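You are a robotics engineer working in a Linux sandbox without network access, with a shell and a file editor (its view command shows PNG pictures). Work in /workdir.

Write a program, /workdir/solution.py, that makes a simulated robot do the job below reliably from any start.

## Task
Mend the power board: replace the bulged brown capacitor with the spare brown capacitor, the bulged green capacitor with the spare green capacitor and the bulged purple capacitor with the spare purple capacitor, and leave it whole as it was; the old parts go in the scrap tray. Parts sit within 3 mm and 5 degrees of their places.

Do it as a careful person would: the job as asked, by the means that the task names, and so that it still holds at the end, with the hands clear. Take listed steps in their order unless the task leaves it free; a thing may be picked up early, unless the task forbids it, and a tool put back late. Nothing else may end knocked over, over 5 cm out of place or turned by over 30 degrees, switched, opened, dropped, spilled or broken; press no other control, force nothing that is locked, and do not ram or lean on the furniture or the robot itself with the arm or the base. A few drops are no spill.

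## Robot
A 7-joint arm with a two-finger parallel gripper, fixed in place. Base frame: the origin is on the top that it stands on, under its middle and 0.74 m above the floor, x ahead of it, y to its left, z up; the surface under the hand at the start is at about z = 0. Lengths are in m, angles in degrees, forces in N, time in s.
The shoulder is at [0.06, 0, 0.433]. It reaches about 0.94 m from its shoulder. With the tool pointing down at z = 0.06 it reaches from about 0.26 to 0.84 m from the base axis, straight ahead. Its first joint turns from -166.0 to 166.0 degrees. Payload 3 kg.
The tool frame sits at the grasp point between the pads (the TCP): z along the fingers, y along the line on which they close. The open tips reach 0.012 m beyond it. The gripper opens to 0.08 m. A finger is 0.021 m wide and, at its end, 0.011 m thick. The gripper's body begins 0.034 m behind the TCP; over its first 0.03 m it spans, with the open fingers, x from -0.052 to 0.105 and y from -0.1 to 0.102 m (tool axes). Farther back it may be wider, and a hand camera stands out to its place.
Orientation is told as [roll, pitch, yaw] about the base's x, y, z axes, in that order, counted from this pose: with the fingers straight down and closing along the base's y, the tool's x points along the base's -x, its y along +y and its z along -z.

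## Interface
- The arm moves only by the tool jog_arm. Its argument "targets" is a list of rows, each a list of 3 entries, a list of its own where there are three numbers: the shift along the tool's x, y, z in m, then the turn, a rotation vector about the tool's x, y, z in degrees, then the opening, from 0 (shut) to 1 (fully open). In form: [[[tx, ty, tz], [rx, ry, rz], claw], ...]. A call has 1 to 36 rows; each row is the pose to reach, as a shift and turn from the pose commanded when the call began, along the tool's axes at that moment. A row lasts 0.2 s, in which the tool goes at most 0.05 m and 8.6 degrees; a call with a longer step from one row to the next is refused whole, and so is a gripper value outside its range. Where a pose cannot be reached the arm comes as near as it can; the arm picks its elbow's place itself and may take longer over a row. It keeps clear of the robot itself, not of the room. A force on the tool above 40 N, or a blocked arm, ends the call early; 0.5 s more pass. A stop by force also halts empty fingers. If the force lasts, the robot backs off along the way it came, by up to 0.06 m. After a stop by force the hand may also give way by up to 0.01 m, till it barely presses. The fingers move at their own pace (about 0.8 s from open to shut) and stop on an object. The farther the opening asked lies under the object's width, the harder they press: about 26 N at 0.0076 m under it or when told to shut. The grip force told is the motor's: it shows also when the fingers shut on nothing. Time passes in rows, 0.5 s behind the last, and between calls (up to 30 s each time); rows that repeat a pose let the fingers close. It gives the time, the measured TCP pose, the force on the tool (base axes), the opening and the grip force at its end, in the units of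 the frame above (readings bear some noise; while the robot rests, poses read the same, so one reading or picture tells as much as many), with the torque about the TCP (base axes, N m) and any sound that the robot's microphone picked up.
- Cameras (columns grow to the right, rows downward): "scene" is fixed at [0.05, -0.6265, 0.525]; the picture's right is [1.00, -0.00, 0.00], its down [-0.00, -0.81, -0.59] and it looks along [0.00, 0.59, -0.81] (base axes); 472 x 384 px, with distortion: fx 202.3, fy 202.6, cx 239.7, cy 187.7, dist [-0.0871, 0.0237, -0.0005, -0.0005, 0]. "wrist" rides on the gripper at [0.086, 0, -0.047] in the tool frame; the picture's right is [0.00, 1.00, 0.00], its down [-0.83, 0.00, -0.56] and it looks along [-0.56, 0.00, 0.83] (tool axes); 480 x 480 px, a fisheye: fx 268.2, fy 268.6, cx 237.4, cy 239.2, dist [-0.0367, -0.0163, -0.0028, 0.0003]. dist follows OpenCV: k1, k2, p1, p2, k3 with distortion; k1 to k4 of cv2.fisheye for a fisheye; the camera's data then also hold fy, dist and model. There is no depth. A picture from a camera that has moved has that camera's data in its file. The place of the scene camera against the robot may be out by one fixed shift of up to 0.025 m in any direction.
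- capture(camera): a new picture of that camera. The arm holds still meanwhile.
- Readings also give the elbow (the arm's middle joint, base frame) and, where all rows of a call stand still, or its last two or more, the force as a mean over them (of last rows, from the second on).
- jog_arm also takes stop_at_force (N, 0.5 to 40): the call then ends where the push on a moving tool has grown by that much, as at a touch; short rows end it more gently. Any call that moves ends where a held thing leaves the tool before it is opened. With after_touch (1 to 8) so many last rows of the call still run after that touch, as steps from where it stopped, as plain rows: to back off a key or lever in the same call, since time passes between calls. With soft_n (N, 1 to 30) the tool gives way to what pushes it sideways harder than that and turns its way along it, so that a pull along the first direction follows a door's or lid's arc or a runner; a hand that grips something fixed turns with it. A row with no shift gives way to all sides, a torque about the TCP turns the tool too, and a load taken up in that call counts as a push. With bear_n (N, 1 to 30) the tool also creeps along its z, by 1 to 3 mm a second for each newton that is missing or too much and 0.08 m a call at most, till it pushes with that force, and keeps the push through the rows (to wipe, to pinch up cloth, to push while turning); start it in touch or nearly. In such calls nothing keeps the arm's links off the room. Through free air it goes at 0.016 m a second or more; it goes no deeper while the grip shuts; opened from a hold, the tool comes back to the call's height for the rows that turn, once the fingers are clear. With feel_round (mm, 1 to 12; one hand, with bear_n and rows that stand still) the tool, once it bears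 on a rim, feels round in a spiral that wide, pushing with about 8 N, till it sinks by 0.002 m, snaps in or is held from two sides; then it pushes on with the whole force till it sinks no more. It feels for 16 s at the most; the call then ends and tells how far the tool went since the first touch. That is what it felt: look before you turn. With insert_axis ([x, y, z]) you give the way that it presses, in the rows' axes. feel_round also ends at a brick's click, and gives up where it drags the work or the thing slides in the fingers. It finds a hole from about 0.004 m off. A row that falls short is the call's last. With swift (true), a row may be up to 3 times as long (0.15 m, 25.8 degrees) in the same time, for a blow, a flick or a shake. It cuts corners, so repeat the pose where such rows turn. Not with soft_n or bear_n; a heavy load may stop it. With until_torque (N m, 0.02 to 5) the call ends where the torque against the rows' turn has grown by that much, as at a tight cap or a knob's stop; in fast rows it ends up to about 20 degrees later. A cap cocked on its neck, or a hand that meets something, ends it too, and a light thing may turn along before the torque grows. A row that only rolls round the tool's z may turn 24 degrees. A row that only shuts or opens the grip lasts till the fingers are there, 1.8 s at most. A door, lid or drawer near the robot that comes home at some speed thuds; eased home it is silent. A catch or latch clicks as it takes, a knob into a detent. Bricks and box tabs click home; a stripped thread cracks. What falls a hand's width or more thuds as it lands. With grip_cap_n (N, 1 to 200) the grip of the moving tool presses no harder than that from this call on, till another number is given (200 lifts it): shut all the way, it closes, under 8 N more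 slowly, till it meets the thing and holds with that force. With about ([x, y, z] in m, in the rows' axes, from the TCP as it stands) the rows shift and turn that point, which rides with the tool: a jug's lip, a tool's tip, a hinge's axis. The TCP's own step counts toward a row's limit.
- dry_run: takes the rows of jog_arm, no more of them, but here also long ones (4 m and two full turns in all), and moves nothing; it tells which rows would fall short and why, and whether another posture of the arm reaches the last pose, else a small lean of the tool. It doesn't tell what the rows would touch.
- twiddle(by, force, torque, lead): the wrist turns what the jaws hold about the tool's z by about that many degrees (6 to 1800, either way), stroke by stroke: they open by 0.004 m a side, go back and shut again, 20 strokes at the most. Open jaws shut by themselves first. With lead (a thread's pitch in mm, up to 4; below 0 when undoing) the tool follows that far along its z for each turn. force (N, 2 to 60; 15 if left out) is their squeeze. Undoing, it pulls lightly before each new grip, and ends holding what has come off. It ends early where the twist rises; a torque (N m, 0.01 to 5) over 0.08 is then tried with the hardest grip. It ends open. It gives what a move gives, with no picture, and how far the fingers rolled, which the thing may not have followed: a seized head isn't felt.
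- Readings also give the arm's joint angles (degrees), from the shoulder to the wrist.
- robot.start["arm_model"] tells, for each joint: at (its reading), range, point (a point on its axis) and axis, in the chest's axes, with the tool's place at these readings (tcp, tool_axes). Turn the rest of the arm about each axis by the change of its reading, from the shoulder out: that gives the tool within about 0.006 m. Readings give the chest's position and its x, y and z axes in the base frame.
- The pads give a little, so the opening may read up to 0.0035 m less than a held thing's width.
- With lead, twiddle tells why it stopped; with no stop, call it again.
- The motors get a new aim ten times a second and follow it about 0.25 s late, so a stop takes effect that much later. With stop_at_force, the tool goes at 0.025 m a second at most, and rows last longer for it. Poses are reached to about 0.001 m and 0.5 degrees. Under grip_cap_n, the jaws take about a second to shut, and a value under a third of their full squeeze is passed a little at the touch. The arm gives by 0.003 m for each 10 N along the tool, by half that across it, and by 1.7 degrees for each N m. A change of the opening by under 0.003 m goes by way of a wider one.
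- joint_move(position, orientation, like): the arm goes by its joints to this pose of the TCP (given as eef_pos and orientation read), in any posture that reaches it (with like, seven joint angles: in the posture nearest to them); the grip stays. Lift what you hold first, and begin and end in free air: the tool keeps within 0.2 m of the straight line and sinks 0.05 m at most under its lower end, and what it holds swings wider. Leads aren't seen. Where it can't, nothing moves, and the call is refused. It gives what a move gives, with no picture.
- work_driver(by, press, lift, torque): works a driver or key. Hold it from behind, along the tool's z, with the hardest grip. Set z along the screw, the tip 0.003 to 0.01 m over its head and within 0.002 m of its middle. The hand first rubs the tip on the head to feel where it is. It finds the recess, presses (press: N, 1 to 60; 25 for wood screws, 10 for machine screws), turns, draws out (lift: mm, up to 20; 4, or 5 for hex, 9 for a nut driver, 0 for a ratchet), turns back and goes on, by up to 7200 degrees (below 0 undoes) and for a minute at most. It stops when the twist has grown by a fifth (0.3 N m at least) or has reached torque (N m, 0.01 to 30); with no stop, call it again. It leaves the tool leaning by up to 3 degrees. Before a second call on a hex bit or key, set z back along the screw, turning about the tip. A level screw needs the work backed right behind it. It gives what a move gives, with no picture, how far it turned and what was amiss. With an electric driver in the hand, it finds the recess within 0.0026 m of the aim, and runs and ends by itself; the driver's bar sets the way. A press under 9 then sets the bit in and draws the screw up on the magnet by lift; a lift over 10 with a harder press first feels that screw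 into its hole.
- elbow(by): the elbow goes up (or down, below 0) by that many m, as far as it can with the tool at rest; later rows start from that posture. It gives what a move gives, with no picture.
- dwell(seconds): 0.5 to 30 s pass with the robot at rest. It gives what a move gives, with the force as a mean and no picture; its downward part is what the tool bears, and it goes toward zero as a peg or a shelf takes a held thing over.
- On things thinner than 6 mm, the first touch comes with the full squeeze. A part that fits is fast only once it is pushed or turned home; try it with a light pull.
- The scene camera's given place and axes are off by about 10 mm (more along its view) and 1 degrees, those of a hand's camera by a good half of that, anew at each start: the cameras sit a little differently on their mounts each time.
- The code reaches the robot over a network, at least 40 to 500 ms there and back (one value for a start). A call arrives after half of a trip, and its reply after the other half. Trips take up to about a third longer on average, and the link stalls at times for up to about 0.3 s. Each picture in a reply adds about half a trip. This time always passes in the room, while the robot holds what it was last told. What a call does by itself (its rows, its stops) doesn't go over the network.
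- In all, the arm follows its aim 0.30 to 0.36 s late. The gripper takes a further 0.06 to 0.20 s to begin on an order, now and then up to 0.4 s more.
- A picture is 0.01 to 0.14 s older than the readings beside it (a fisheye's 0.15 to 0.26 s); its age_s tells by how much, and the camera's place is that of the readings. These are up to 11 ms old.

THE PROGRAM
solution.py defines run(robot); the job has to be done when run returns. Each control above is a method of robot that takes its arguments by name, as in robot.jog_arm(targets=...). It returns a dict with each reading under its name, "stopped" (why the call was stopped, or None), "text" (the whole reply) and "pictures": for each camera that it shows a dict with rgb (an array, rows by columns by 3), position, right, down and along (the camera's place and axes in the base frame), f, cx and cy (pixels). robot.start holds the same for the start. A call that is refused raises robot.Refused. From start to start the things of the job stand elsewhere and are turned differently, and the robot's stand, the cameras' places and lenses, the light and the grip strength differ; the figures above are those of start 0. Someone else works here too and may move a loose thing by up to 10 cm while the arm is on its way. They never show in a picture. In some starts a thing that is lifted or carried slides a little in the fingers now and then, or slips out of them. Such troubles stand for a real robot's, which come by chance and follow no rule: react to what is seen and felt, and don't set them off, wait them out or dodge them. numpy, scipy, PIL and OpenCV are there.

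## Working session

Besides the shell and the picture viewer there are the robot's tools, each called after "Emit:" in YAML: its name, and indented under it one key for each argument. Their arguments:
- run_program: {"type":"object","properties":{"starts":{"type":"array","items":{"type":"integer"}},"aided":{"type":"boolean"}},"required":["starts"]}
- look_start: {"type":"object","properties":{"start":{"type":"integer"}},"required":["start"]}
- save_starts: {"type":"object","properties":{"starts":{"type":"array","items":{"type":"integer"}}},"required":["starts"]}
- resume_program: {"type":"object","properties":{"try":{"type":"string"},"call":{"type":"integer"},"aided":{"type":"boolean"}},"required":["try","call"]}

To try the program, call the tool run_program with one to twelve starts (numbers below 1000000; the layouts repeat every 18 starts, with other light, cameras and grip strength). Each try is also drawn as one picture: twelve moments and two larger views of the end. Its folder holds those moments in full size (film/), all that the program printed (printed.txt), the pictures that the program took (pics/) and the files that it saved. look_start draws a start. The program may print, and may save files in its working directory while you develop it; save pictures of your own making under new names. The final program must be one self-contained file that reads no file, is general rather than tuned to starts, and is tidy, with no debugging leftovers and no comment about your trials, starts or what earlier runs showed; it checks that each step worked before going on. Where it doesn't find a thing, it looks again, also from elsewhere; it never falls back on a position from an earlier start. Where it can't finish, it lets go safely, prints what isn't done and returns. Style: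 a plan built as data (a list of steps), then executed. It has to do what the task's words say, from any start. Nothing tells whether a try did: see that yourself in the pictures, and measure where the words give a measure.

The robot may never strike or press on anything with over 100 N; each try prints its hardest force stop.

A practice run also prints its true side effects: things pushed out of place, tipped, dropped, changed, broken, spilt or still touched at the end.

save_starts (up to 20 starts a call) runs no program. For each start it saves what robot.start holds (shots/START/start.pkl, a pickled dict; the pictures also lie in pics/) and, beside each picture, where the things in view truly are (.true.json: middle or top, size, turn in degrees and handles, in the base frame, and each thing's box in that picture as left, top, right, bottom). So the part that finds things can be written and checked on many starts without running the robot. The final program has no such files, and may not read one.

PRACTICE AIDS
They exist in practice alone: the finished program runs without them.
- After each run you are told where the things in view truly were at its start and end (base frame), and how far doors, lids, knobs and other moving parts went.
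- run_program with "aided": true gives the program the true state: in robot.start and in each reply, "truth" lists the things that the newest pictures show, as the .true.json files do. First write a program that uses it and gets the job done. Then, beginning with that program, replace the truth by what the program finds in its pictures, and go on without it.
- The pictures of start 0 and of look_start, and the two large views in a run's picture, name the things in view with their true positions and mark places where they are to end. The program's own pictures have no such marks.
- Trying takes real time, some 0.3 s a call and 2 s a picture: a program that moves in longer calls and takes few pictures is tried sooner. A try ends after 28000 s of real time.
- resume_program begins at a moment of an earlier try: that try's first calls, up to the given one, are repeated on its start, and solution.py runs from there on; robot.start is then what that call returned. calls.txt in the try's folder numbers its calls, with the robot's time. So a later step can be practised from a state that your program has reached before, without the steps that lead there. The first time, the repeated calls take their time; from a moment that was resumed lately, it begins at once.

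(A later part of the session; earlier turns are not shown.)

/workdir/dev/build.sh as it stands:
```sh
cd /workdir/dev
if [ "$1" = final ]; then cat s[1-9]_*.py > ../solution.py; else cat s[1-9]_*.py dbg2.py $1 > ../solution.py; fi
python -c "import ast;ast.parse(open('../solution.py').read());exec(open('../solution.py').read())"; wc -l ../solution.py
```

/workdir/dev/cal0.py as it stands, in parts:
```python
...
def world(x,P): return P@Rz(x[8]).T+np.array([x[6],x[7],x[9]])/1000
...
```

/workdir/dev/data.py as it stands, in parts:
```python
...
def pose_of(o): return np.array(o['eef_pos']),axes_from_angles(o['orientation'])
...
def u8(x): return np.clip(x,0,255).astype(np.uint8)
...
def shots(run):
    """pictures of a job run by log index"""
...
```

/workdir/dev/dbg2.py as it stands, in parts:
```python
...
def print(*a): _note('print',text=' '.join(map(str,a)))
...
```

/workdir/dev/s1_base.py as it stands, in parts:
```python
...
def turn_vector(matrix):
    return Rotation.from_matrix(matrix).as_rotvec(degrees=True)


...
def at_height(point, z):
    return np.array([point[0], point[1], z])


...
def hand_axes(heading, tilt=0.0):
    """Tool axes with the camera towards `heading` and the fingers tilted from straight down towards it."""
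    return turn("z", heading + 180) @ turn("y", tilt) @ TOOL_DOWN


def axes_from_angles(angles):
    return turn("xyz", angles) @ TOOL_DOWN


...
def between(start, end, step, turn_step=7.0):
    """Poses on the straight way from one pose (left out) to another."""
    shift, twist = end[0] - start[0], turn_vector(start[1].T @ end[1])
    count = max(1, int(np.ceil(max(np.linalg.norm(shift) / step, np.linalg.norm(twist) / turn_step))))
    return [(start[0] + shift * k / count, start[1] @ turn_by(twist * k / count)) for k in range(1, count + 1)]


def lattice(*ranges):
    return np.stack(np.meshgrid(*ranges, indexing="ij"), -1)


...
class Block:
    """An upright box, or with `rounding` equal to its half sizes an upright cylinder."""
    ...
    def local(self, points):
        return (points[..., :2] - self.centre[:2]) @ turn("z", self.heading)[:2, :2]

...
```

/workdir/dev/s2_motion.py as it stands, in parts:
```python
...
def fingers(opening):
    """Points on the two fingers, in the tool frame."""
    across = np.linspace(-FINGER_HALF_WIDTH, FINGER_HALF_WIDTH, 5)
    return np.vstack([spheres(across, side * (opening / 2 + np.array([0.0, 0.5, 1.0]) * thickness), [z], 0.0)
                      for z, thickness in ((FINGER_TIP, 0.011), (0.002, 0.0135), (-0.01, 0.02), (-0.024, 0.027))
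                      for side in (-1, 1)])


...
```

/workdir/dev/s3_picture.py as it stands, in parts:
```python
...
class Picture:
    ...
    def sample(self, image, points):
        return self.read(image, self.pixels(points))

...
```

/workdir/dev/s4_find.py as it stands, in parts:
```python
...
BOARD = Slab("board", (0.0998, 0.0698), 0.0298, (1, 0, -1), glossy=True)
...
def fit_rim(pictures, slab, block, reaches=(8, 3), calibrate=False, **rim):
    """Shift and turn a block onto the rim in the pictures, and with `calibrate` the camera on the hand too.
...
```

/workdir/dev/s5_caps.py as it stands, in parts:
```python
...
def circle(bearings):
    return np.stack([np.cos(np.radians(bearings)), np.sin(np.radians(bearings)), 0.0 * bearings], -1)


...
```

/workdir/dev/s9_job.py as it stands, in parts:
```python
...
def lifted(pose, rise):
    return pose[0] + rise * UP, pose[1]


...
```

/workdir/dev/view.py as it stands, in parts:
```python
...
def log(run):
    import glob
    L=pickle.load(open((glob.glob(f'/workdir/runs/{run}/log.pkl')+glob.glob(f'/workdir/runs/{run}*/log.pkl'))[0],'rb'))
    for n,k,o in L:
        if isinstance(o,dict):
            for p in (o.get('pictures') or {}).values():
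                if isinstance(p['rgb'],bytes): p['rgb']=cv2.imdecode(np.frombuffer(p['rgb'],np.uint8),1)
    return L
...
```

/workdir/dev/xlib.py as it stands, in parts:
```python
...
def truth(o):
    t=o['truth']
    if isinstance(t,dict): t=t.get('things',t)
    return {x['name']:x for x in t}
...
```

Emit:
run_program:
  starts: [2,9,12,6,0,4]
  aided: true

```text
start 2: the program did not end by itself; ended at 485 s after 467 calls; force stops 0; side effects: rc old purple is still touched; picture: runs/032_start2/film.png
truly, at the start (base frame, m): dead power board middle [0.304, -0.003, 0.031], turned -19.0 degrees; spare brown capacitor middle [0.698, -0.089, 0.009], turned 180.0 degrees; spare green capacitor middle [0.484, -0.149, 0.023], turned -55.0 degrees; spare purple capacitor middle [0.632, -0.053, 0.006], turned -173.0 degrees; bulged brown capacitor middle [0.264, -0.028, 0.045], turned -19.0 degrees; bulged green capacitor middle [0.349, -0.016, 0.041], turned -19.0 degrees; bulged purple capacitor middle [0.368, -0.063, 0.039], turned -19.0 degrees; scrap top [0.57, 0.069, 0.004], turned -24.0 degrees; repair leaflet middle [0.472, 0.301, 0.133], turned -5.0 degrees; scrap tray middle [0.57, 0.069, 0.014], turned -24.0 degrees; dust blower middle [0.735, 0.213, 0.059], turned 180.0 degrees; dusting brush middle [0.73, 0.283, 0.065], turned 180.0 degrees; spares tray middle [0.552, -0.136, 0.007], turned 6.0 degrees; swab tube middle [0.805, 0.213, 0.047], turned 0.0 degrees; orange plug middle [0.216, 0.228, 0.009], turned 0.0 degrees
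truly, at the end (base frame, m): dead power board middle [0.304, -0.003, 0.031], turned -19.0 degrees; spare brown capacitor middle [0.264, -0.028, 0.043], turned -19.0 degrees; spare purple capacitor middle [0.632, -0.053, 0.006], turned -173.0 degrees; bulged brown capacitor middle [0.579, 0.079, 0.013], turned -152.0 degrees; bulged green capacitor middle [0.537, 0.102, 0.012], turned 0.0 degrees; bulged purple capacitor middle [0.549, 0.067, 0.079], turned 45.0 degrees; scrap top [0.57, 0.069, 0.004], turned -24.0 degrees; scrap tray middle [0.57, 0.069, 0.014], turned -24.0 degrees; spares tray middle [0.551, -0.137, 0.007], turned 6.0 degrees; repair leaflet middle [0.472, 0.301, 0.133], turned -5.0 degrees; dust blower middle [0.735, 0.213, 0.059], turned 180.0 degrees; dusting brush middle [0.73, 0.283, 0.065], turned 180.0 degrees; swab tube middle [0.805, 0.213, 0.047], turned 0.0 degrees; screen spray middle [0.8, 0.283, 0.062], turned 0.0 degrees; yellow screen cloth middle [0.949, -0.049, 0.019]

start 9: the program ran to its end; ended at 769 s after 492 calls; force stops 0; side effects: none; picture: runs/032_start9/film.png
truly, at the start (base frame, m): dead power board middle [0.3, 0.088, 0.031], turned -4.0 degrees; spare brown capacitor middle [0.506, 0.004, 0.009], turned -36.0 degrees; spare green capacitor middle [0.576, 0.04, 0.023], turned -70.0 degrees; spare purple capacitor middle [0.457, -0.018, 0.006], turned -90.0 degrees; bulged brown capacitor middle [0.268, 0.054, 0.045], turned -4.0 degrees; bulged green capacitor middle [0.346, 0.086, 0.041], turned -4.0 degrees; bulged purple capacitor middle [0.377, 0.046, 0.039], turned -4.0 degrees; scrap top [0.525, 0.175, 0.004], turned 0.0 degrees; spares tray middle [0.607, 0.006,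 0.007], turned 2.0 degrees
truly, at the end (base frame, m): dead power board middle [0.298, 0.088, 0.031], turned -4.0 degrees; spare brown capacitor middle [0.266, 0.054, 0.043], turned -4.0 degrees; spare green capacitor middle [0.345, 0.086, 0.04], turned -4.0 degrees; spare purple capacitor middle [0.376, 0.046, 0.038], turned -4.0 degrees; bulged brown capacitor middle [0.52, 0.155, 0.013], turned 165.0 degrees; bulged green capacitor middle [0.471, 0.157, 0.012], turned -46.0 degrees; bulged purple capacitor middle [0.557, 0.181, 0.01], turned 151.0 degrees; scrap top [0.525, 0.175, 0.004], turned 0.0 degrees; scrap tray middle [0.525, 0.175, 0.014], turned 0.0 degrees; repair leaflet middle [0.481, 0.37, 0.133], turned -5.0 degrees; orange plug middle [0.216, 0.328, 0.009], turned 0.0 degrees; red plug middle [0.181, 0.328, 0.009], turned 0.0 degrees; spares tray middle [0.607, 0.007, 0.007], turned 4.0 degrees; purple plug middle [0.146, 0.328, 0.009], turned 0.0 degrees; pink plug middle [0.111, 0.328, 0.009], turned 0.0 degrees; white plug middle [0.076, 0.328, 0.009], turned 0.0 degrees
12 of 12 cpu 65 ['the sound top of the spare green capacitor does not show in the fingers']

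start 12: the program ran to its end; ended at 188 s after 145 calls; force stops 0; side effects: none; picture: runs/032_start12/film.png
truly, at the start (base frame, m): dead power board middle [0.276, -0.156, 0.031], turned -77.0 degrees; spare brown capacitor middle [0.419, -0.527, 0.009], turned 133.0 degrees; spare green capacitor middle [0.382, -0.328, 0.023], turned -107.0 degrees; spare purple capacitor middle [0.43, -0.353, 0.006], turned -4.0 degrees; bulged brown capacitor middle [0.234, -0.135, 0.045], turned -77.0 degrees; bulged green capacitor middle [0.289, -0.2, 0.041], turned -77.0 degrees; bulged purple capacitor middle [0.259, -0.242, 0.039], turned -77.0 degrees; scrap top [0.517, -0.274, 0.004], turned -32.0 degrees; spares tray middle [0.395, -0.39, 0.007], turned -45.0 degrees; scrap tray middle [0.517, -0.274, 0.014], turned -32.0 degrees
truly, at the end (base frame, m): dead power board middle [0.276, -0.156, 0.031], turned -77.0 degrees; spare brown capacitor middle [0.419, -0.527, 0.009], turned 133.0 degrees; spare green capacitor middle [0.382, -0.328, 0.023], turned -107.0 degrees; spare purple capacitor middle [0.43, -0.353, 0.006], turned -4.0 degrees; bulged brown capacitor middle [0.234, -0.135, 0.045], turned -77.0 degrees; bulged green capacitor middle [0.289, -0.2, 0.041], turned -77.0 degrees; bulged purple capacitor middle [0.259, -0.242, 0.039], turned -77.0 degrees; scrap top [0.517, -0.274, 0.004], turned -32.0 degrees; orange plug middle [0.385, 0.079, 0.009], turned -45.0 degrees; red plug middle [0.36, 0.104, 0.009], turned -45.0 degrees; purple plug middle [0.335, 0.129, 0.009], turned -45.0 degrees; pink plug middle [0.31, 0.153, 0.009], turned -45.0 degrees; spares tray middle [0.395, -0.39, 0.007], turned -45.0 degrees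; scrap tray middle [0.517, -0.274, 0.014], turned -32.0 degrees; white plug middle [0.286, 0.178, 0.009], turned -45.0 degrees; green plug middle [0.261, 0.203, 0.009], turned -45.0 degrees
5 of 12 cpu 15 ['the fingers do not get down beside the bulged brown capacitor', 'the fingers do not get down beside the bulged brown capacitor', 'the fingers do not get down beside the bulged brown capacitor', 'the fingers do not get down beside the bulged brown capacitor', 'the fingers do not get down beside the bulged brown capacitor', 'the fingers do not get down beside the bulged brown capacitor', 'the fingers do not get down beside the bulged brown capacitor', 'Not done: put the bulged brown capacitor in the scrap tray; seat the spare brown capacitor; put the bulged green capacitor in the scrap tray; seat the spare green capacitor; put the bulged purple capacitor in the scrap tray; seat the spare purple capacitor; check the mended board']

start 6: the program ran to its end; ended at 587 s after 423 calls; force stops 0; side effects: none; picture: runs/032_start6/film.png
truly, at the start (base frame, m): dead power board middle [0.328, 0.121, 0.031], turned -22.0 degrees; spare brown capacitor middle [0.579, 0.069, 0.009], turned -22.0 degrees; spare green capacitor middle [0.619, -0.068, 0.008], turned 172.0 degrees; spare purple capacitor middle [0.391, -0.032, 0.006], turned -15.0 degrees; bulged brown capacitor middle [0.287, 0.099, 0.045], turned -22.0 degrees; bulged green capacitor middle [0.371, 0.106, 0.041], turned -22.0 degrees; bulged purple capacitor middle [0.389, 0.058, 0.039], turned -22.0 degrees; scrap top [0.599, 0.162, 0.004], turned 2.0 degrees; scrap tray middle [0.599, 0.162, 0.014], turned 2.0 degrees; repair leaflet middle [0.483, 0.385, 0.133],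 turned 4.0 degrees; spares tray middle [0.555, 0.003, 0.007], turned 0.0 degrees; dust blower middle [0.735, 0.313, 0.059], turned 180.0 degrees
truly, at the end (base frame, m): dead power board middle [0.328, 0.121, 0.031], turned -22.0 degrees; spare brown capacitor middle [0.287, 0.099, 0.043], turned -22.0 degrees; spare green capacitor middle [0.371, 0.106, 0.04], turned -22.0 degrees; spare purple capacitor middle [0.389, 0.058, 0.037], turned -22.0 degrees; bulged brown capacitor middle [0.565, 0.155, 0.013], turned -60.0 degrees; bulged green capacitor middle [0.617, 0.188, 0.012], turned 0.0 degrees; bulged purple capacitor middle [0.62, 0.157, 0.01], turned 65.0 degrees; scrap top [0.599, 0.162, 0.004], turned 2.0 degrees; spares tray middle [0.555, 0.003, 0.007], turned 0.0 degrees; scrap tray middle [0.599, 0.162, 0.014], turned 2.0 degrees; repair leaflet middle [0.483, 0.385, 0.133], turned 4.0 degrees; orange plug middle [0.216, 0.328, 0.009], turned 0.0 degrees; red plug middle [0.181, 0.328, 0.009], turned 0.0 degrees; purple plug middle [0.146, 0.328, 0.009], turned 0.0 degrees; pink plug middle [0.111, 0.328, 0.009], turned 0.0 degrees; orange lead middle [0.216, 0.441, 0.006]
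12 of 12 cpu 67 []

start 0: the program ran to its end; ended at 598 s after 442 calls; force stops 0; side effects: none; picture: runs/032_start0/film.png
truly, at the start (base frame, m): dead power board middle [0.132, -0.31, 0.031], turned -88.0 degrees; spare brown capacitor middle [-0.025, -0.457, 0.009], turned 95.0 degrees; spare green capacitor middle [0.081, -0.522, 0.008], turned -114.0 degrees; spare purple capacitor middle [0.057, -0.653, 0.006], turned 5.0 degrees; bulged brown capacitor middle [0.095, -0.282, 0.045], turned -88.0 degrees; bulged green capacitor middle [0.136, -0.356, 0.041], turned -88.0 degrees; bulged purple capacitor middle [0.099, -0.392, 0.039], turned -88.0 degrees; scrap top [0.168, -0.542, 0.004], turned -92.0 degrees; repair leaflet middle [0.417, -0.479, 0.133], turned -80.0 degrees; orange plug middle [0.328, -0.216, 0.009], turned -90.0 degrees; red plug middle [0.328, -0.181, 0.009], turned -90.0 degrees; orange lead middle [0.441, -0.216, 0.006]; red lead middle [0.441, -0.181, 0.006]; purple plug middle [0.328, -0.146, 0.009], turned -90.0 degrees; purple lead middle [0.441, -0.146, 0.006]; pink plug middle [0.328, -0.111, 0.009], turned -90.0 degrees
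truly, at the end (base frame, m): dead power board middle [0.132, -0.31, 0.031], turned -88.0 degrees; spare brown capacitor middle [0.095, -0.281, 0.043], turned -88.0 degrees; spare green capacitor middle [0.136, -0.356, 0.04], turned -88.0 degrees; spare purple capacitor middle [0.099, -0.391, 0.038], turned -88.0 degrees; bulged brown capacitor middle [0.175, -0.578, 0.013], turned -148.0 degrees; bulged green capacitor middle [0.148, -0.535, 0.012], turned -6.0 degrees; bulged purple capacitor middle [0.186, -0.492, 0.01], turned -26.0 degrees; scrap top [0.168, -0.542, 0.004], turned -92.0 degrees; scrap tray middle [0.168, -0.542, 0.014], turned -92.0 degrees; orange plug middle [0.328, -0.216, 0.009], turned -90.0 degrees; red plug middle [0.328, -0.181, 0.009], turned -90.0 degrees; repair leaflet middle [0.417, -0.479, 0.133], turned -80.0 degrees; spares tray middle [-0.028, -0.593, 0.007], turned -105.0 degrees; purple plug middle [0.328, -0.146, 0.009], turned -90.0 degrees; pink plug middle [0.328, -0.111, 0.009], turned -90.0 degrees; white plug middle [0.328, -0.076, 0.009], turned -90.0 degrees
12 of 12 cpu 67 []

start 4: the program ran to its end; ended at 650 s after 463 calls; force stops 0; side effects: none; picture: runs/032_start4/film.png
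truly, at the start (base frame, m): dead power board middle [0.304, -0.046, 0.031], turned 8.0 degrees; spare brown capacitor middle [0.464, 0.087, 0.009], turned -92.0 degrees; spare green capacitor middle [0.538, -0.181, 0.008], turned -151.0 degrees; spare purple capacitor middle [0.458, -0.186, 0.006], turned 157.0 degrees; bulged brown capacitor middle [0.279, -0.085, 0.045], turned 8.0 degrees; bulged green capacitor middle [0.349, -0.038, 0.041], turned 8.0 degrees; bulged purple capacitor middle [0.388, -0.071, 0.039], turned 8.0 degrees; scrap top [0.569, 0.054, 0.004], turned -1.0 degrees; repair leaflet middle [0.478, 0.262, 0.133], turned 8.0 degrees; scrap tray middle [0.569, 0.054, 0.014], turned -1.0 degrees; dust blower middle [0.735, 0.213, 0.059], turned 180.0 degrees; dusting brush middle [0.73, 0.283, 0.065], turned 180.0 degrees; spares tray middle [0.603, -0.078, 0.007], turned 4.0 degrees; swab tube middle [0.805, 0.213, 0.047], turned 0.0 degrees; screen spray middle [0.8, 0.283, 0.062], turned 0.0 degrees; orange plug middle [0.216, 0.228, 0.009], turned 0.0 degrees
truly, at the end (base frame, m): dead power board middle [0.304, -0.046, 0.031], turned 8.0 degrees; spare brown capacitor middle [0.279, -0.085, 0.043], turned 8.0 degrees; spare green capacitor middle [0.349, -0.038, 0.04], turned 8.0 degrees; spare purple capacitor middle [0.388, -0.071, 0.038], turned 8.0 degrees; bulged brown capacitor middle [0.569, 0.043, 0.013], turned 121.0 degrees; bulged green capacitor middle [0.535, 0.082, 0.012], turned 0.0 degrees; bulged purple capacitor middle [0.614, 0.06, 0.01], turned -116.0 degrees; scrap top [0.569, 0.054, 0.004], turned -1.0 degrees; scrap tray middle [0.569, 0.054, 0.014], turned -1.0 degrees; spares tray middle [0.603, -0.078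, 0.007], turned 4.0 degrees; repair leaflet middle [0.478, 0.262, 0.133], turned 8.0 degrees; orange plug middle [0.216, 0.228, 0.009], turned 0.0 degrees; red plug middle [0.181, 0.228, 0.009], turned 0.0 degrees; purple plug middle [0.146, 0.228, 0.009], turned 0.0 degrees; pink plug middle [0.111, 0.228, 0.009], turned 0.0 degrees
12 of 12 cpu 62 []
```

```bash
cd /workdir/dev; ls ../runs/032_start2 ; cat ../runs/032_start2/printed.txt | tail; tail -5 ../runs/032_start2/calls.txt; python tr.py 032_start12 60 110
```

```text
calls.txt
film
film.png
pics
printed.txt
solution.py
433 482.3 s joint_move
434 484.0 s joint_move
435 484.1 s dry_run
436 485.2 s dwell
437 485.3 s capture
60 == inspect ((spare brown) [ 418.4 -527.3    9. ])
62   c49 t70 joint  [ 389.3 -492.9   87.3] [  0  34 135] F [-1.1 -0.2  0.6] op80.2  
64   capture
66   c53 t75 joint  [ 423.3 -546.4  101. ] [  11   29 -174] F [0.2 0.1 0.4] op80.2  
67   c54 t78 joint  [ 406.3 -534.4   80.8] [   0    5 -135] F [-0.7  0.6 -0.5] op80.2  
69   capture
70     fit_can (can(brown [ 417.4 -528.4   13.7] 44) 0.801)
72 >>> Done: find the spare brown capacitor
73 == find_spare (green)
74 == inspect ((spare green) [ 371.9 -321.1    8. ])
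76   c58 t82 joint  [ 369.  -365.9   88. ] [  0  34 -90] F [ 1.1 -0.6 -0.3] op80.2  
78   capture
80   c62 t87 joint  [ 380.5 -340.2   79.7] [  0   5 -90] F [-0.4  0.2  0.4] op80.2  
82   capture
83     fit_can (can(green [ 381.4 -326.5   25.2] U) 0.309)
85 >>> Done: find the spare green capacitor
86 == find_spare (purple)
87 == inspect ((spare purple) [ 428.7 -348.7    6.5])
89   c66 t91 joint  [ 394.7 -378.    87. ] [   0   34 -135] F [-0.3  0.  -0.5] op80.2  
91   capture
93   c70 t96 joint  [ 426.8 -361.9   78.3] [  0   5 -90] F [ 0.1 -0.9  0.7] op80.2  
95   capture
96     fit_can (can(purple [ 430.  -349.7    8.3] 85) 0.733)
98 >>> Done: find the spare purple capacitor
99 == take_out_old (brown)
100   c73 t99 jog_a  [ 426.7 -362.    78.2] [  0   5 -90] F [ 0.  -0.2  0.1] op26.3  
102   c75 t103 joint  [ 375.3 -263.9  113.1] [  -1   10 -158] F [ 0.1  0.6 -0.5] op26.3  
103   c76 t105 joint  [ 312.7 -209.3  101. ] [ -3   7 167] F [-0.2  0.4  0.3] op26.3  
104   c77 t106 joint  [ 234.7 -135.1  102.3] [  0   0 133] F [-0.4 -0.3  0.2] op26.3  
107   capture
108   c81 t109 jog_a  [ 234.1 -136.1   86.5] [  0   0 133] F [-0.5 -0.4 -0.6] op26.3  
109   c82 t112 jog_a {'stop_at_force': 4.0} [ 234.7 -135.3   57.9] [  0   0 133] F [-0.4  0.2 -0.5] op26.3  stopped in row 6: the force on the tool changed by as much as was aske
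110 >>> the fingers do not get down beside the bulged brown capacitor
```

```bash
cd /workdir/dev; python tr.py 032_start12 110 150; python - <<'E'
from view import log
L=log('032_start12')
print(L[109][2]['text']); print(L[108][2]['text'])
E
wc -l ../runs/032_start2/calls.txt; tail -30 ../runs/032_start2/calls.txt; ls ../runs/032_start2/pics | tail -3; free -m; nproc
```

```text
110 >>> the fingers do not get down beside the bulged brown capacitor
111 == recover ()
113   c84 t115 jog_a  [ 234.6 -135.4  100. ] [  0   0 133] F [ 0.6 -0.1  0.5] op26.3  
114 == take_out_old (brown)
115   c85 t116 jog_a  [ 234.7 -135.3  100.1] [  0   0 133] F [-0.8  0.   0.5] op26.3  
117   c87 t118 joint  [ 234.8 -135.1  101.9] [  0   0 133] F [-0.3  0.2 -0.1] op26.3  
120   capture
121   c91 t121 jog_a  [ 234.  -135.9   87.1] [  0   0 133] F [0.8 0.6 0. ] op26.3  
122   c92 t124 jog_a {'stop_at_force': 4.0} [ 233.9 -135.    58. ] [  0   0 133] F [ 0.1 -0.3 -0.8] op26.3  stopped in row 6: the force on the tool changed by as much as was aske
123 >>> the fingers do not get down beside the bulged brown capacitor
124 == recover ()
126   c94 t127 jog_a  [ 234.2 -135.   100.4] [  0   0 133] F [-0.7  0.3  0.3] op26.3  
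127 == take_out_old (brown)
128   c95 t128 jog_a  [ 234.4 -135.   100.1] [  0   0 133] F [-0.9 -1.6 -0.5] op26.3  
130   c97 t130 joint  [ 234.5 -134.8  101.8] [  0   0 133] F [ 0.   0.8 -0.4] op26.3  
133   capture
134   c101 t133 jog_a  [ 234.7 -135.2   87.2] [  0   0 133] F [0.2 0.5 0. ] op26.3  
135   c102 t136 jog_a {'stop_at_force': 4.0} [ 234.6 -134.5   57.9] [  0   0 133] F [0.1 0.2 0.9] op26.3  stopped in row 6: the force on the tool changed by as much as was aske
136 >>> the fingers do not get down beside the bulged brown capacitor
137 == recover ()
139   c104 t139 jog_a  [ 234.6 -135.2  100.1] [  0   0 133] F [-0.7  0.  -0.8] op26.3  
140 == take_out_old (brown)
141   c105 t140 jog_a  [ 234.4 -135.    99.9] [  0   0 133] F [0.2 0.4 0.2] op26.3  
143   c107 t142 joint  [ 234.3 -135.   101.8] [  0   0 133] F [ 0.5 -1.8  0.1] op26.3  
146   capture
147   c111 t145 jog_a  [ 234.3 -135.9   86.3] [  0   0 133] F [-0.8  0.6 -0.3] op26.3  
148   c112 t148 jog_a {'stop_at_force': 4.0} [ 234.3 -135.3   57.9] [  0   0 133] F [-0.6 -0.3 -0.4] op26.3  stopped in row 6: the force on the tool changed by as much as was aske
149 >>> the fingers do not get down beside the bulged brown capacitor
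150 == recover ()
t: 111.8
eef_pos: [0.2347, -0.1353, 0.0579]
orientation: [-0.2, 0.1, 133.3]
contact_force: [-0.4, 0.2, -0.5]
torque: [0.01, 0.01, -0.01]
opening: 0.0263
grip_force: 0.1
joint angles: [-11.9, 32.8, -9.2, 153.9, 141.7, 8.2, 65.1]
elbow: [0.2918, -0.0606, 0.6554]
joints allow a turn about the tool's z of: [20.0, -80.0]
chest position: [0.0002, -0.0001, 0.4329]
chest axes: [[1.0, 0.0, 0.0], [0.0, 1.0, 0.0], [0.0, 0.0, 1.0]]
stopped in row 6: the force on the tool changed by as much as was asked; the commanded pose now lies on the row's line, as far along as the tool got
t: 109.4
eef_pos: [0.2341, -0.1361, 0.0865]
orientation: [-0.2, 0.1, 133.3]
contact_force: [-0.5, -0.4, -0.6]
torque: [0.0, -0.02, 0.02]
opening: 0.0263
grip_force: 0.1
joint angles: [-15.0, 26.0, -6.2, 157.1, 137.0, 4.2, 69.1]
elbow: [0.2613, -0.0643, 0.6815]
joints allow a turn about the tool's z of: [80.0, -350.0]
chest position: [0.0002, -0.0001, 0.4329]
chest axes: [[1.0, 0.0, 0.0], [0.0, 1.0, 0.0], [0.0, 0.0, 1.0]]
437 ../runs/032_start2/calls.txt
408 454.1 s jog_arm
409 455.2 s jog_arm
410 457.0 s jog_arm
411 458.2 s dwell
412 458.3 s capture
413 458.6 s dry_run
414 460.2 s joint_move
415 462.6 s joint_move
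416 463.7 s dwell
417 463.8 s capture
418 464.8 s jog_arm
419 465.9 s dry_run
420 468.5 s joint_move
421 470.0 s joint_move
422 470.1 s dry_run
423 471.2 s dwell
424 471.2 s capture
425 472.2 s jog_arm
426 474.3 s jog_arm
427 475.6 s jog_arm
428 477.3 s jog_arm
429 478.6 s jog_arm
430 479.7 s dwell
431 479.7 s capture
432 480.5 s dry_run
433 482.3 s joint_move
434 484.0 s joint_move
435 484.1 s dry_run
436 485.2 s dwell
437 485.3 s capture
505_wrist.png
511_wrist.json
511_wrist.png
               total        used        free      shared  buff/cache   available
Mem:            3987         366        3295          13         545        3620
Swap:              0           0           0
2
```

View /workdir/runs/032_start2/film.png

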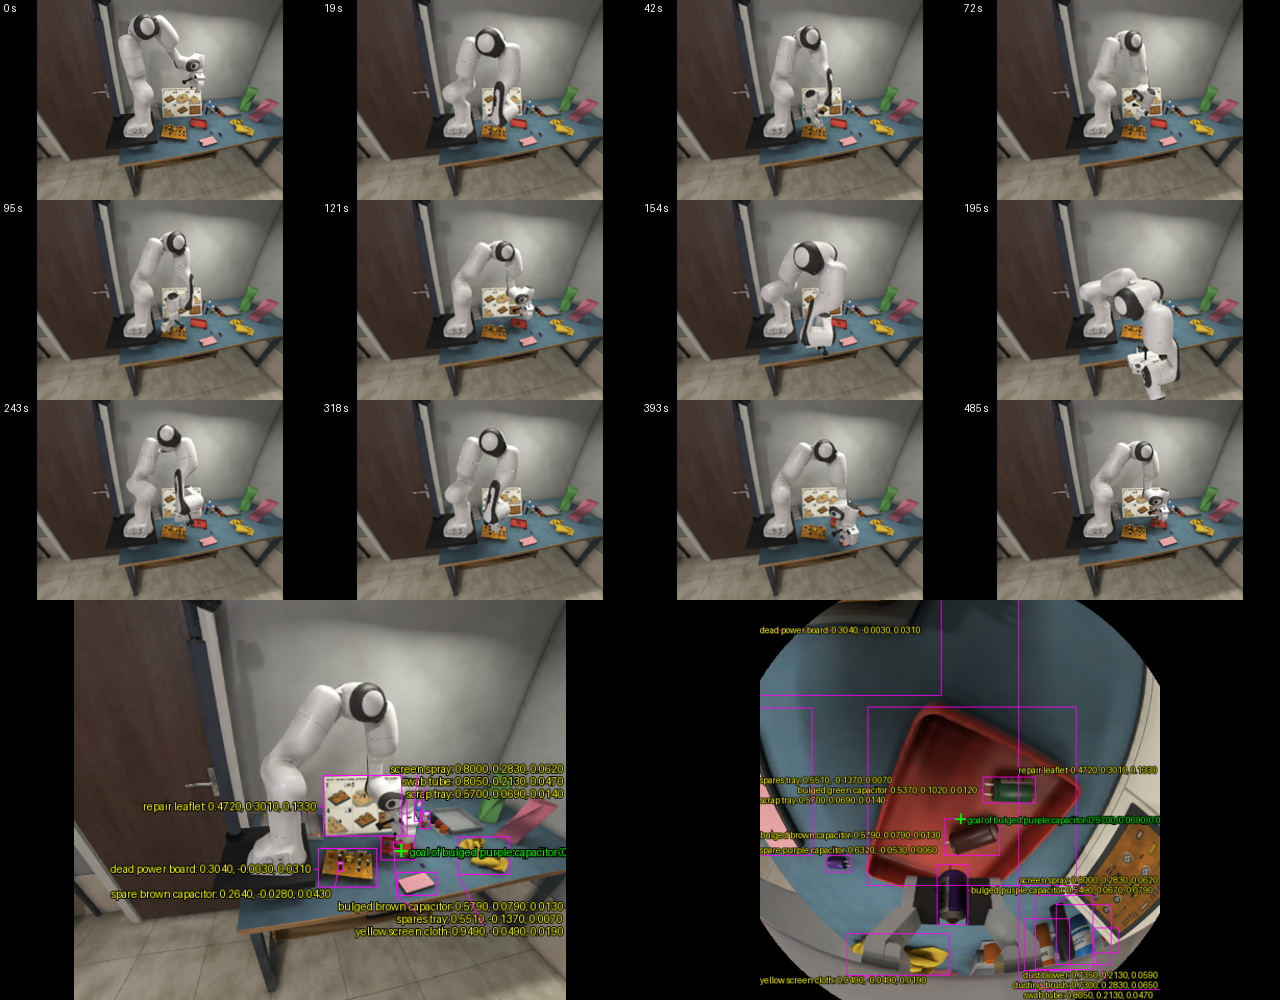

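```bash
cd /workdir/dev; dmesg 2>/dev/null | tail -5; cat /sys/fs/cgroup/memory.events 2>/dev/null; ulimit -a | grep -i -E "mem|virt"; cat view.py; cat > t.py <<'E'
from data import *
G=shots('032_start12')
print(G.ids)
p=G[107]; t=p.truth['dead power board']; print(t)
b=Block(np.array(t['centre'][:2]),t['yaw'],BOARD.half,BOARD.top)
# plan views of the board from board views
ims=[]
for i in G.ids[3:8]+[107]:
    q=G[i]; g=lattice(np.arange(0.085,-0.085,-0.0004),np.arange(-0.11,0.11,0.0004),[0.0])[:,:,0][...,[1,0,2]]
    im=u8(q.sample(q.rgb,b.world(g))*1.3).copy()
    if i==107 or i==G.ids[5]:
        pose=pose_of(G.log[109][2]); f=pose[0]+fingers(0.0263)[:30,:3]@pose[1].T
        for P in b.local(f): cv2.circle(im,(int((P[0]+0.11)/0.0004),int((0.085-P[1])/0.0004)),1,(0,255,0),-1)
    ims.append(im)
cv2.imwrite('../v/a.png',np.vstack([np.hstack(ims[:3]),np.hstack(ims[3:6])])[...,::-1])
E
python t.py
```

```text
max locked memory           (kbytes, -l) 8192
max memory size             (kbytes, -m) unlimited
virtual memory              (kbytes, -v) unlimited
import pickle,cv2,numpy as np,sys
def load(run): return pickle.load(open(f'/workdir/runs/{run}/shots.pkl','rb'))
def sheet(ims,out,cols=3,scale=1.0,labels=None):
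    H=max(i.shape[0] for i in ims); W=max(i.shape[1] for i in ims); L=[]
    for k,i in enumerate(ims):
        c=np.zeros((H,W,3),np.uint8); i=i if i.ndim==3 else np.dstack([i]*3); c[:i.shape[0],:i.shape[1]]=i[:,:,::-1]
        if scale!=1: c=cv2.resize(c,None,fx=scale,fy=scale,interpolation=cv2.INTER_CUBIC if scale>1 else cv2.INTER_AREA)
        if labels: cv2.putText(c,str(labels[k]),(4,16),0,0.5,(0,255,255),1)
        L.append(c)
    while len(L)%cols: L.append(np.zeros_like(L[0]))
    cv2.imwrite(out,np.vstack([np.hstack(L[i:i+cols]) for i in range(0,len(L),cols)]))
def ray(pic,uv):
    K=np.array([[pic['f'],0,pic['cx']],[0,pic['fy'],pic['cy']],[0,0,1]]); uv=np.array(uv,float).reshape(-1,1,2)
    n=(cv2.fisheye.undistortPoints(uv,K,np.array(pic['dist'],float)) if pic['model']=='fisheye' else cv2.undistortPoints(uv,K,np.array(pic['dist'],float))).reshape(-1,2)
    return n[:,:1]*pic['right']+n[:,1:]*pic['down']+pic['along']
def onz(pic,uv,z):
    d=ray(pic,uv); return pic['position']+d*((z-pic['position'][2])/d[:,2:])
def log(run):
    import glob
    L=pickle.load(open((glob.glob(f'/workdir/runs/{run}/log.pkl')+glob.glob(f'/workdir/runs/{run}*/log.pkl'))[0],'rb'))
    for n,k,o in L:
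        if isinstance(o,dict):
            for p in (o.get('pictures') or {}).values():
                if isinstance(p['rgb'],bytes): p['rgb']=cv2.imdecode(np.frombuffer(p['rgb'],np.uint8),1)
    return L
def pics(run,cam=None):
    return [(i,p['rgb']) for i,(n,k,o) in enumerate(log(run)) if n=='capture' for c,p in o['pictures'].items() if cam in (None,c)]
[9, 13, 17, 30, 37, 43, 49, 54, 64, 69, 78, 82, 91, 95, 107, 120, 133, 146, 159, 172, 185]
{'name': 'dead power board', 'centre': [0.276, -0.156, 0.031], 'size': [0.224, 0.164, 0.062], 'yaw': -77.0, 'tilt': 0, 'foot_top_z': [0.0, 0.062]}
```

View /workdir/v/a.png

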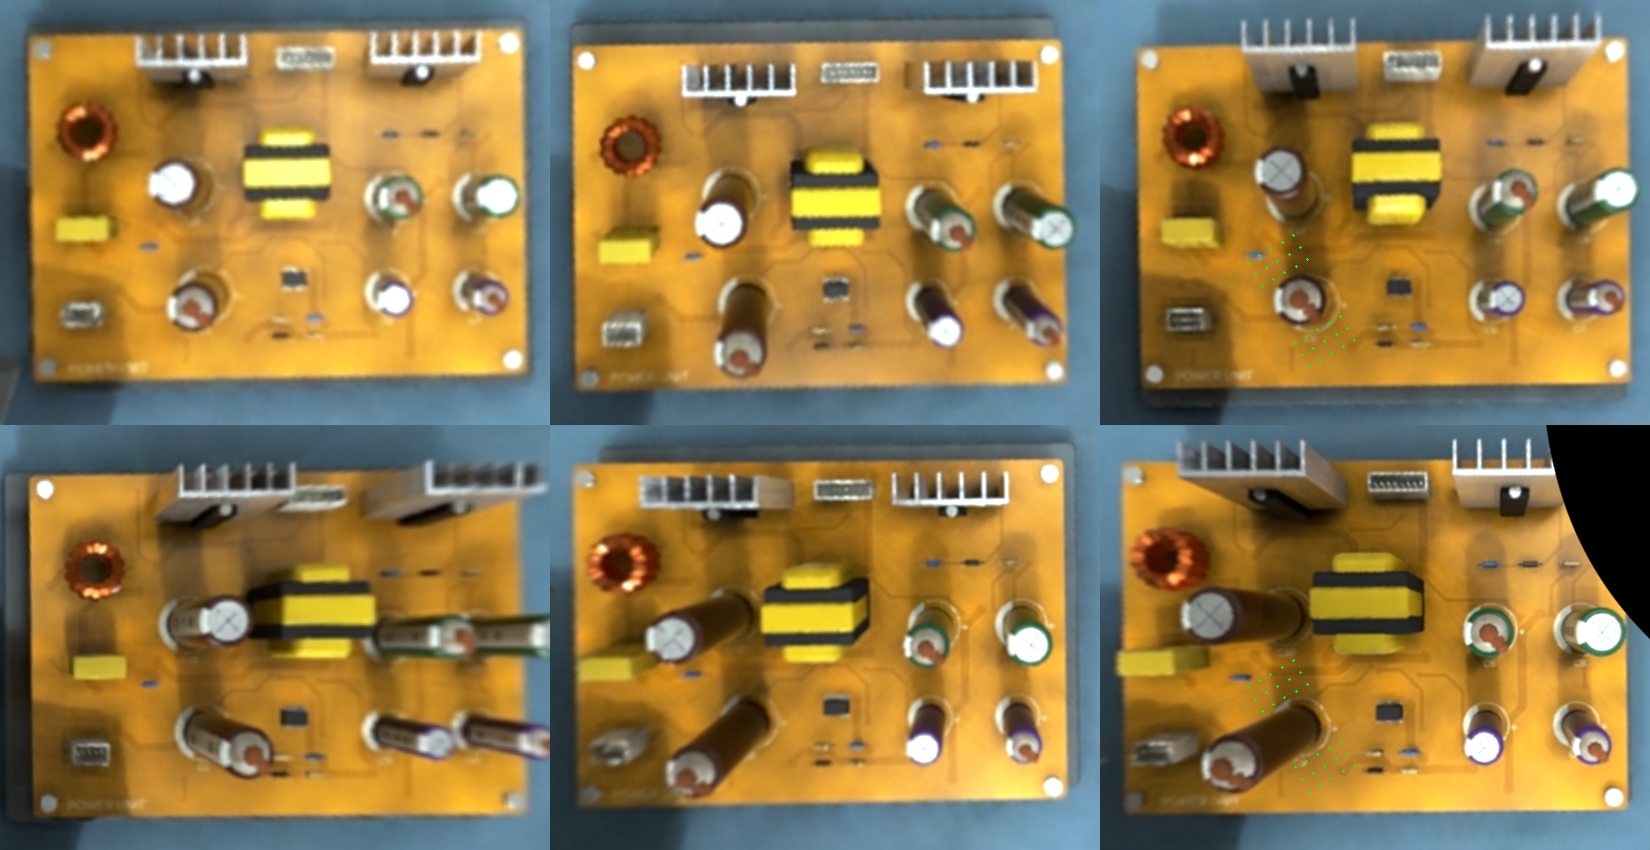

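```bash
cd /workdir/dev; cat x2.py | head -30; cat > x3.py <<'E'
def run(robot):
    import builtins
    def j(dz,**k):
        o=robot.jog_arm(targets=[[[0,0,dz],[0,0,0],0.33]]*k.pop('n',3),**k); builtins.print(dz,k,o['eef_pos'],o['contact_force'],o.get('mean force'),o['torque'],o['joint angles'],o['stopped'])
    for k in range(4): j(0.001)
    j(-0.012)
    for k in range(4): j(0.003,n=1,stop_at_force=4)
    j(-0.03)
    o=robot.jog_arm(targets=[[[0,0,0.005*k],[0,0,0],0.33] for k in range(1,7)],stop_at_force=4); builtins.print(o['text'])
E
sh build.sh x3.py; grep -n "" ../runs/032_start12/calls.txt | sed -n 76,84p
```

```text
def run(robot):
    import builtins
    P=builtins.print
    st=robot.start; pose=(np.array(st['eef_pos']),axes_from_angles(st['orientation'])); aim=[pose]; last=[st]
    def go(goal,jaw=0.0,**k):
        o,f=aim[0]; poses=between(aim[0],goal,0.004,4)
        r=robot.jog_arm(targets=[[(f.T@(p-o)).tolist(),turn_vector(f.T@a).tolist(),jaw] for p,a in poses],**k); aim[0]=poses[-1]; last[0]=r; return r
    def see(tag):
        T={t['name']:t for t in robot.capture(camera='wrist')['truth']}
        P(tag,[(T[n]['centre'],T[n]['yaw'],T[n]['tilt']) for n in ('spare green capacitor','spares tray') if n in T],last[0]['contact_force'],last[0]['torque'],last[0]['opening'],last[0]['stopped'])
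    inward=level(DIR); pivot=at_height(pose[0],0.013)+inward*0.008
    if TURN:
        go(pose,0.3); pose=(pose[0],turn('z',TURN)@pose[1]); go(pose,0.3); go(pose,0.0)
    def at(rise,t):
        R=turn_by(np.cross(UP,inward)*t); return pivot+rise*UP+R@(pose[0]-pivot),R@pose[1]
    for t in (10,20,30,36,42): go(at(0,t)); see(f'tilt {t}')
    for z in (0.003,0.008,0.015): go(at(z,42)); see(f'up {z}')
    go(at(0.02,0)); see('straight')
DIR,TURN=182,0
1920 ../solution.py
76:76 104.6 s joint_move
77:77 106.5 s joint_move
78:78 106.7 s dry_run
79:79 107.9 s dwell
80:80 108.1 s capture
81:81 109.4 s jog_arm
82:82 111.8 s jog_arm
83:83 113.0 s dwell
84:84 114.9 s jog_arm
```

Emit:
resume_program:
  try: "032_start12"
  call: 82
  aided: true

```text
start 12: the program ran to its end; ended at 126 s after 11 calls; force stops 0; side effects: rc board is still touched; picture: runs/033_start12/film.png
truly, at the start (base frame, m): dead power board middle [0.276, -0.156, 0.031], turned -77.0 degrees; spare brown capacitor middle [0.419, -0.527, 0.009], turned 133.0 degrees; spare green capacitor middle [0.382, -0.328, 0.023], turned -107.0 degrees; spare purple capacitor middle [0.43, -0.353, 0.006], turned -4.0 degrees; bulged brown capacitor middle [0.234, -0.135, 0.045], turned -77.0 degrees; bulged green capacitor middle [0.289, -0.2, 0.041], turned -77.0 degrees; bulged purple capacitor middle [0.259, -0.242, 0.039], turned -77.0 degrees; scrap top [0.517, -0.274, 0.004], turned -32.0 degrees; spares tray middle [0.395, -0.39, 0.007], turned -45.0 degrees; scrap tray middle [0.517, -0.274, 0.014], turned -32.0 degrees
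truly, at the end (base frame, m): dead power board middle [0.276, -0.156, 0.031], turned -77.0 degrees; spare brown capacitor middle [0.419, -0.527, 0.009], turned 133.0 degrees; spare green capacitor middle [0.382, -0.328, 0.023], turned -107.0 degrees; spare purple capacitor middle [0.43, -0.353, 0.006], turned -4.0 degrees; bulged brown capacitor middle [0.234, -0.135, 0.045], turned -77.0 degrees; bulged green capacitor middle [0.289, -0.2, 0.041], turned -77.0 degrees; bulged purple capacitor middle [0.259, -0.242, 0.039], turned -77.0 degrees; scrap top [0.517, -0.274, 0.004], turned -32.0 degrees; orange plug middle [0.385, 0.079, 0.009], turned -45.0 degrees; red plug middle [0.36, 0.104, 0.009], turned -45.0 degrees; purple plug middle [0.335, 0.129, 0.009], turned -45.0 degrees; pink plug middle [0.31, 0.153, 0.009], turned -45.0 degrees; spares tray middle [0.395, -0.39, 0.007], turned -45.0 degrees; scrap tray middle [0.517, -0.274, 0.014], turned -32.0 degrees; white plug middle [0.286, 0.178, 0.009], turned -45.0 degrees; green plug middle [0.261, 0.203, 0.009], turned -45.0 degrees
0.001 {} [0.2348, -0.1351, 0.058] [0.6, 0.3, 3.3] [0.31, 0.23, 3.05] [0.05, -0.08, 0.02] [-11.0, 32.9, -9.6, 154.0, 140.7, 8.2, 66.6] None
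0.001 {} [0.2348, -0.1351, 0.0579] [0.5, -0.5, 6.3] [-0.05, 0.15, 6.37] [0.11, -0.21, -0.01] [-11.1, 32.8, -9.6, 154.0, 140.7, 8.5, 66.5] None
0.001 {} [0.2348, -0.1351, 0.0578] [0.2, 0.4, 9.6] [-0.12, 0.68, 9.47] [0.17, -0.3, -0.02] [-11.1, 32.8, -9.7, 154.1, 140.7, 8.7, 66.4] None
0.001 {} [0.2348, -0.1351, 0.0576] [-0.3, 0.5, 12.9] [-0.3, 0.39, 12.4] [0.2, -0.41, 0.03] [-11.2, 32.8, -9.7, 154.2, 140.6, 8.9, 66.3] None
-0.012 {} [0.2342, -0.1355, 0.0661] [0.2, 0.9, -0.2] [0.08, -0.06, 0.28] [0.01, 0.01, -0.01] [-11.8, 31.0, -8.9, 154.8, 139.8, 7.0, 67.2] None
0.003 {'stop_at_force': 4} [0.2349, -0.1345, 0.0629] [-0.4, 0.2, 0.0] None [0.01, 0.03, -0.02] [-11.3, 31.8, -9.1, 154.5, 140.3, 7.4, 67.1] None
0.003 {'stop_at_force': 4} [0.2351, -0.1344, 0.0598] [0.5, -0.3, 0.3] None [0.01, 0.0, -0.01] [-11.0, 32.5, -9.4, 154.1, 140.6, 7.8, 66.9] None
0.003 {'stop_at_force': 4} [0.2346, -0.1354, 0.058] [0.9, -0.9, 0.0] None [0.01, -0.02, -0.03] [-10.9, 32.9, -9.6, 154.0, 140.6, 8.2, 66.7] stopped in row 1: the force on the tool changed by as much as was asked; the commanded pose now lies on the row's line, as far along as the tool got
0.003 {'stop_at_force': 4} [0.2346, -0.1354, 0.058] [-0.6, -0.4, 1.4] None [0.02, 0.01, -0.02] [-10.9, 32.9, -9.6, 154.0, 140.6, 8.2, 66.8] stopped in row 1: the force on the tool changed by as much as was asked; the commanded pose now lies on the row's line, as far along as the tool got
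-0.03 {} [0.2349, -0.1352, 0.0883] [0.1, -0.3, -0.4] [-0.3, 0.14, 0.77] [0.0, -0.01, -0.05] [-15.0, 25.7, -5.7, 157.1, 136.6, 3.4, 69.9] None
t: 125.9
eef_pos: [0.2348, -0.1352, 0.0582]
orientation: [0.1, -0.1, 133.3]
contact_force: [0.6, 1.0, 0.1]
torque: [0.0, -0.03, 0.0]
opening: 0.0258
grip_force: 0.1
joint angles: [-10.6, 32.9, -9.7, 154.0, 140.4, 8.2, 67.1]
elbow: [0.2943, -0.0576, 0.6538]
joints allow a turn about the tool's z of: [20.0, -80.0]
chest position: [0.0002, -0.0001, 0.4329]
chest axes: [[1.0, 0.0, 0.0], [0.0, 1.0, 0.0], [0.0, 0.0, 1.0]]
stopped in row 6: the force on the tool changed by as much as was asked; the commanded pose now lies on the row's line, as far along as the tool got
```

```bash
cd /workdir/dev; python - <<'E'
from data import *
G=shots('032_start12'); p=G[107]
b=Block(np.array([0.276,-0.156]),-77,BOARD.half,BOARD.top); print(fit_rim([G[i] for i in G.ids[3:8]],BOARD,b)[0])
E
cat > x3.py <<'E'
def run(robot):
    import builtins
    P=builtins.print
    st=robot.start; aim=[(np.array(st['eef_pos']),axes_from_angles(st['orientation']))]
    def go(goal,step=0.03,jaw=0.0,**k):
        o,f=aim[0]; poses=between(aim[0],goal,step,6)
        r=robot.jog_arm(targets=[[(f.T@(p-o)).tolist(),turn_vector(f.T@a).tolist(),jaw] for p,a in poses],**k)
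        aim[0]=(np.array(r['eef_pos']),axes_from_angles(r['orientation'])) if r['stopped'] else poses[-1]; return r
    b=Block(np.array([0.2762,-0.1561]),-76.8,BOARD.half,BOARD.top)
    go(lifted(aim[0],0.02),jaw=0.33)
    for H in (b.heading+270-180,):
      ax=hand_axes(H)
      for d in (0.005,0.009,0.011,0.0125,0.014,0.016,0.018,0.020,0.022,0.024,0.026,0.028,0.031):
        p=b.world(np.array([0.09+d,0.002,0])); go((at_height(p,0.075),ax)); r=go((at_height(p,0.0425 if d<0.022 else 0.028),ax),0.003,stop_at_force=3)
        q=np.array(r['eef_pos']); P(d,np.round(b.local(q)*1000-[90,2],1),'z',round((q[2]-0.0548)*1000,1),bool(r['stopped']),r['opening'],r['orientation'])
        go((at_height(aim[0][0],0.075),ax))
E
sh build.sh x3.py
```

```text
Block(centre=array([ 0.276, -0.157]), heading=np.float64(-76.06981506852048), half=(0.0998, 0.0698), top=0.0298, bottom=-1.0, rounding=0.0)
1927 ../solution.py
```

Emit:
resume_program:
  try: "032_start12"
  call: 81
  aided: true

```text
start 12: the program ran to its end; ended at 182 s after 40 calls; force stops 0; side effects: none; picture: runs/034_start12/film.png
truly, at the start (base frame, m): dead power board middle [0.276, -0.156, 0.031], turned -77.0 degrees; spare brown capacitor middle [0.419, -0.527, 0.009], turned 133.0 degrees; spare green capacitor middle [0.382, -0.328, 0.023], turned -107.0 degrees; spare purple capacitor middle [0.43, -0.353, 0.006], turned -4.0 degrees; bulged brown capacitor middle [0.234, -0.135, 0.045], turned -77.0 degrees; bulged green capacitor middle [0.289, -0.2, 0.041], turned -77.0 degrees; bulged purple capacitor middle [0.259, -0.242, 0.039], turned -77.0 degrees; scrap top [0.517, -0.274, 0.004], turned -32.0 degrees; spares tray middle [0.395, -0.39, 0.007], turned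 -45.0 degrees; scrap tray middle [0.517, -0.274, 0.014], turned -32.0 degrees
truly, at the end (base frame, m): dead power board middle [0.276, -0.156, 0.031], turned -77.0 degrees; spare brown capacitor middle [0.419, -0.527, 0.009], turned 133.0 degrees; spare green capacitor middle [0.382, -0.328, 0.023], turned -107.0 degrees; spare purple capacitor middle [0.43, -0.353, 0.006], turned -4.0 degrees; bulged brown capacitor middle [0.234, -0.135, 0.045], turned -77.0 degrees; bulged green capacitor middle [0.288, -0.2, 0.041], turned -77.0 degrees; bulged purple capacitor middle [0.259, -0.242, 0.039], turned -77.0 degrees; scrap top [0.517, -0.274, 0.004], turned -32.0 degrees; spares tray middle [0.395, -0.39, 0.007], turned -45.0 degrees; scrap tray middle [0.517, -0.274, 0.014], turned -32.0 degrees; repair leaflet middle [0.618, -0.059, 0.133], turned -53.0 degrees; dust blower middle [0.741, -0.298, 0.059], turned 135.0 degrees
0.005 [4.3 1.5] z 12.4 True 0.0 [-0.2, 0.0, -166.7]
0.009 [9.1 0.1] z 12.2 True 0.0 [0.2, 0.3, -166.7]
0.011 [10.3 -1.1] z -3.8 True 0.0 [-0.3, 0.0, -166.7]
0.0125 [12.5  1. ] z -3.7 True 0.0 [0.3, 0.0, -166.8]
0.014 [14.3 -0.3] z -3.9 True 0.0 [-0.1, -0.3, -166.8]
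0.016 [16.2  0.2] z -3.4 True 0.0 [0.2, 0.0, -166.8]
0.018 [17.9 -0.9] z -3.9 True 0.0 [-0.2, 0.4, -166.9]
0.02 [19.9  0.8] z -3.6 True 0.0 [0.1, 0.0, -166.9]
0.022 [22.2 -0.1] z -27.4 False 0.0 [-0.2, -0.3, -166.8]
0.024 [24.1 -0.1] z -27.0 False 0.0 [-0.2, -0.3, -166.8]
0.026 [25.8 -0.4] z -27.3 False 0.0 [-0.2, -0.2, -166.8]
0.028 [28.2 -0.2] z -27.3 False 0.0 [-0.2, -0.3, -166.8]
0.031 [31.4  0.1] z -27.4 False 0.0 [-0.2, -0.2, -166.8]
```

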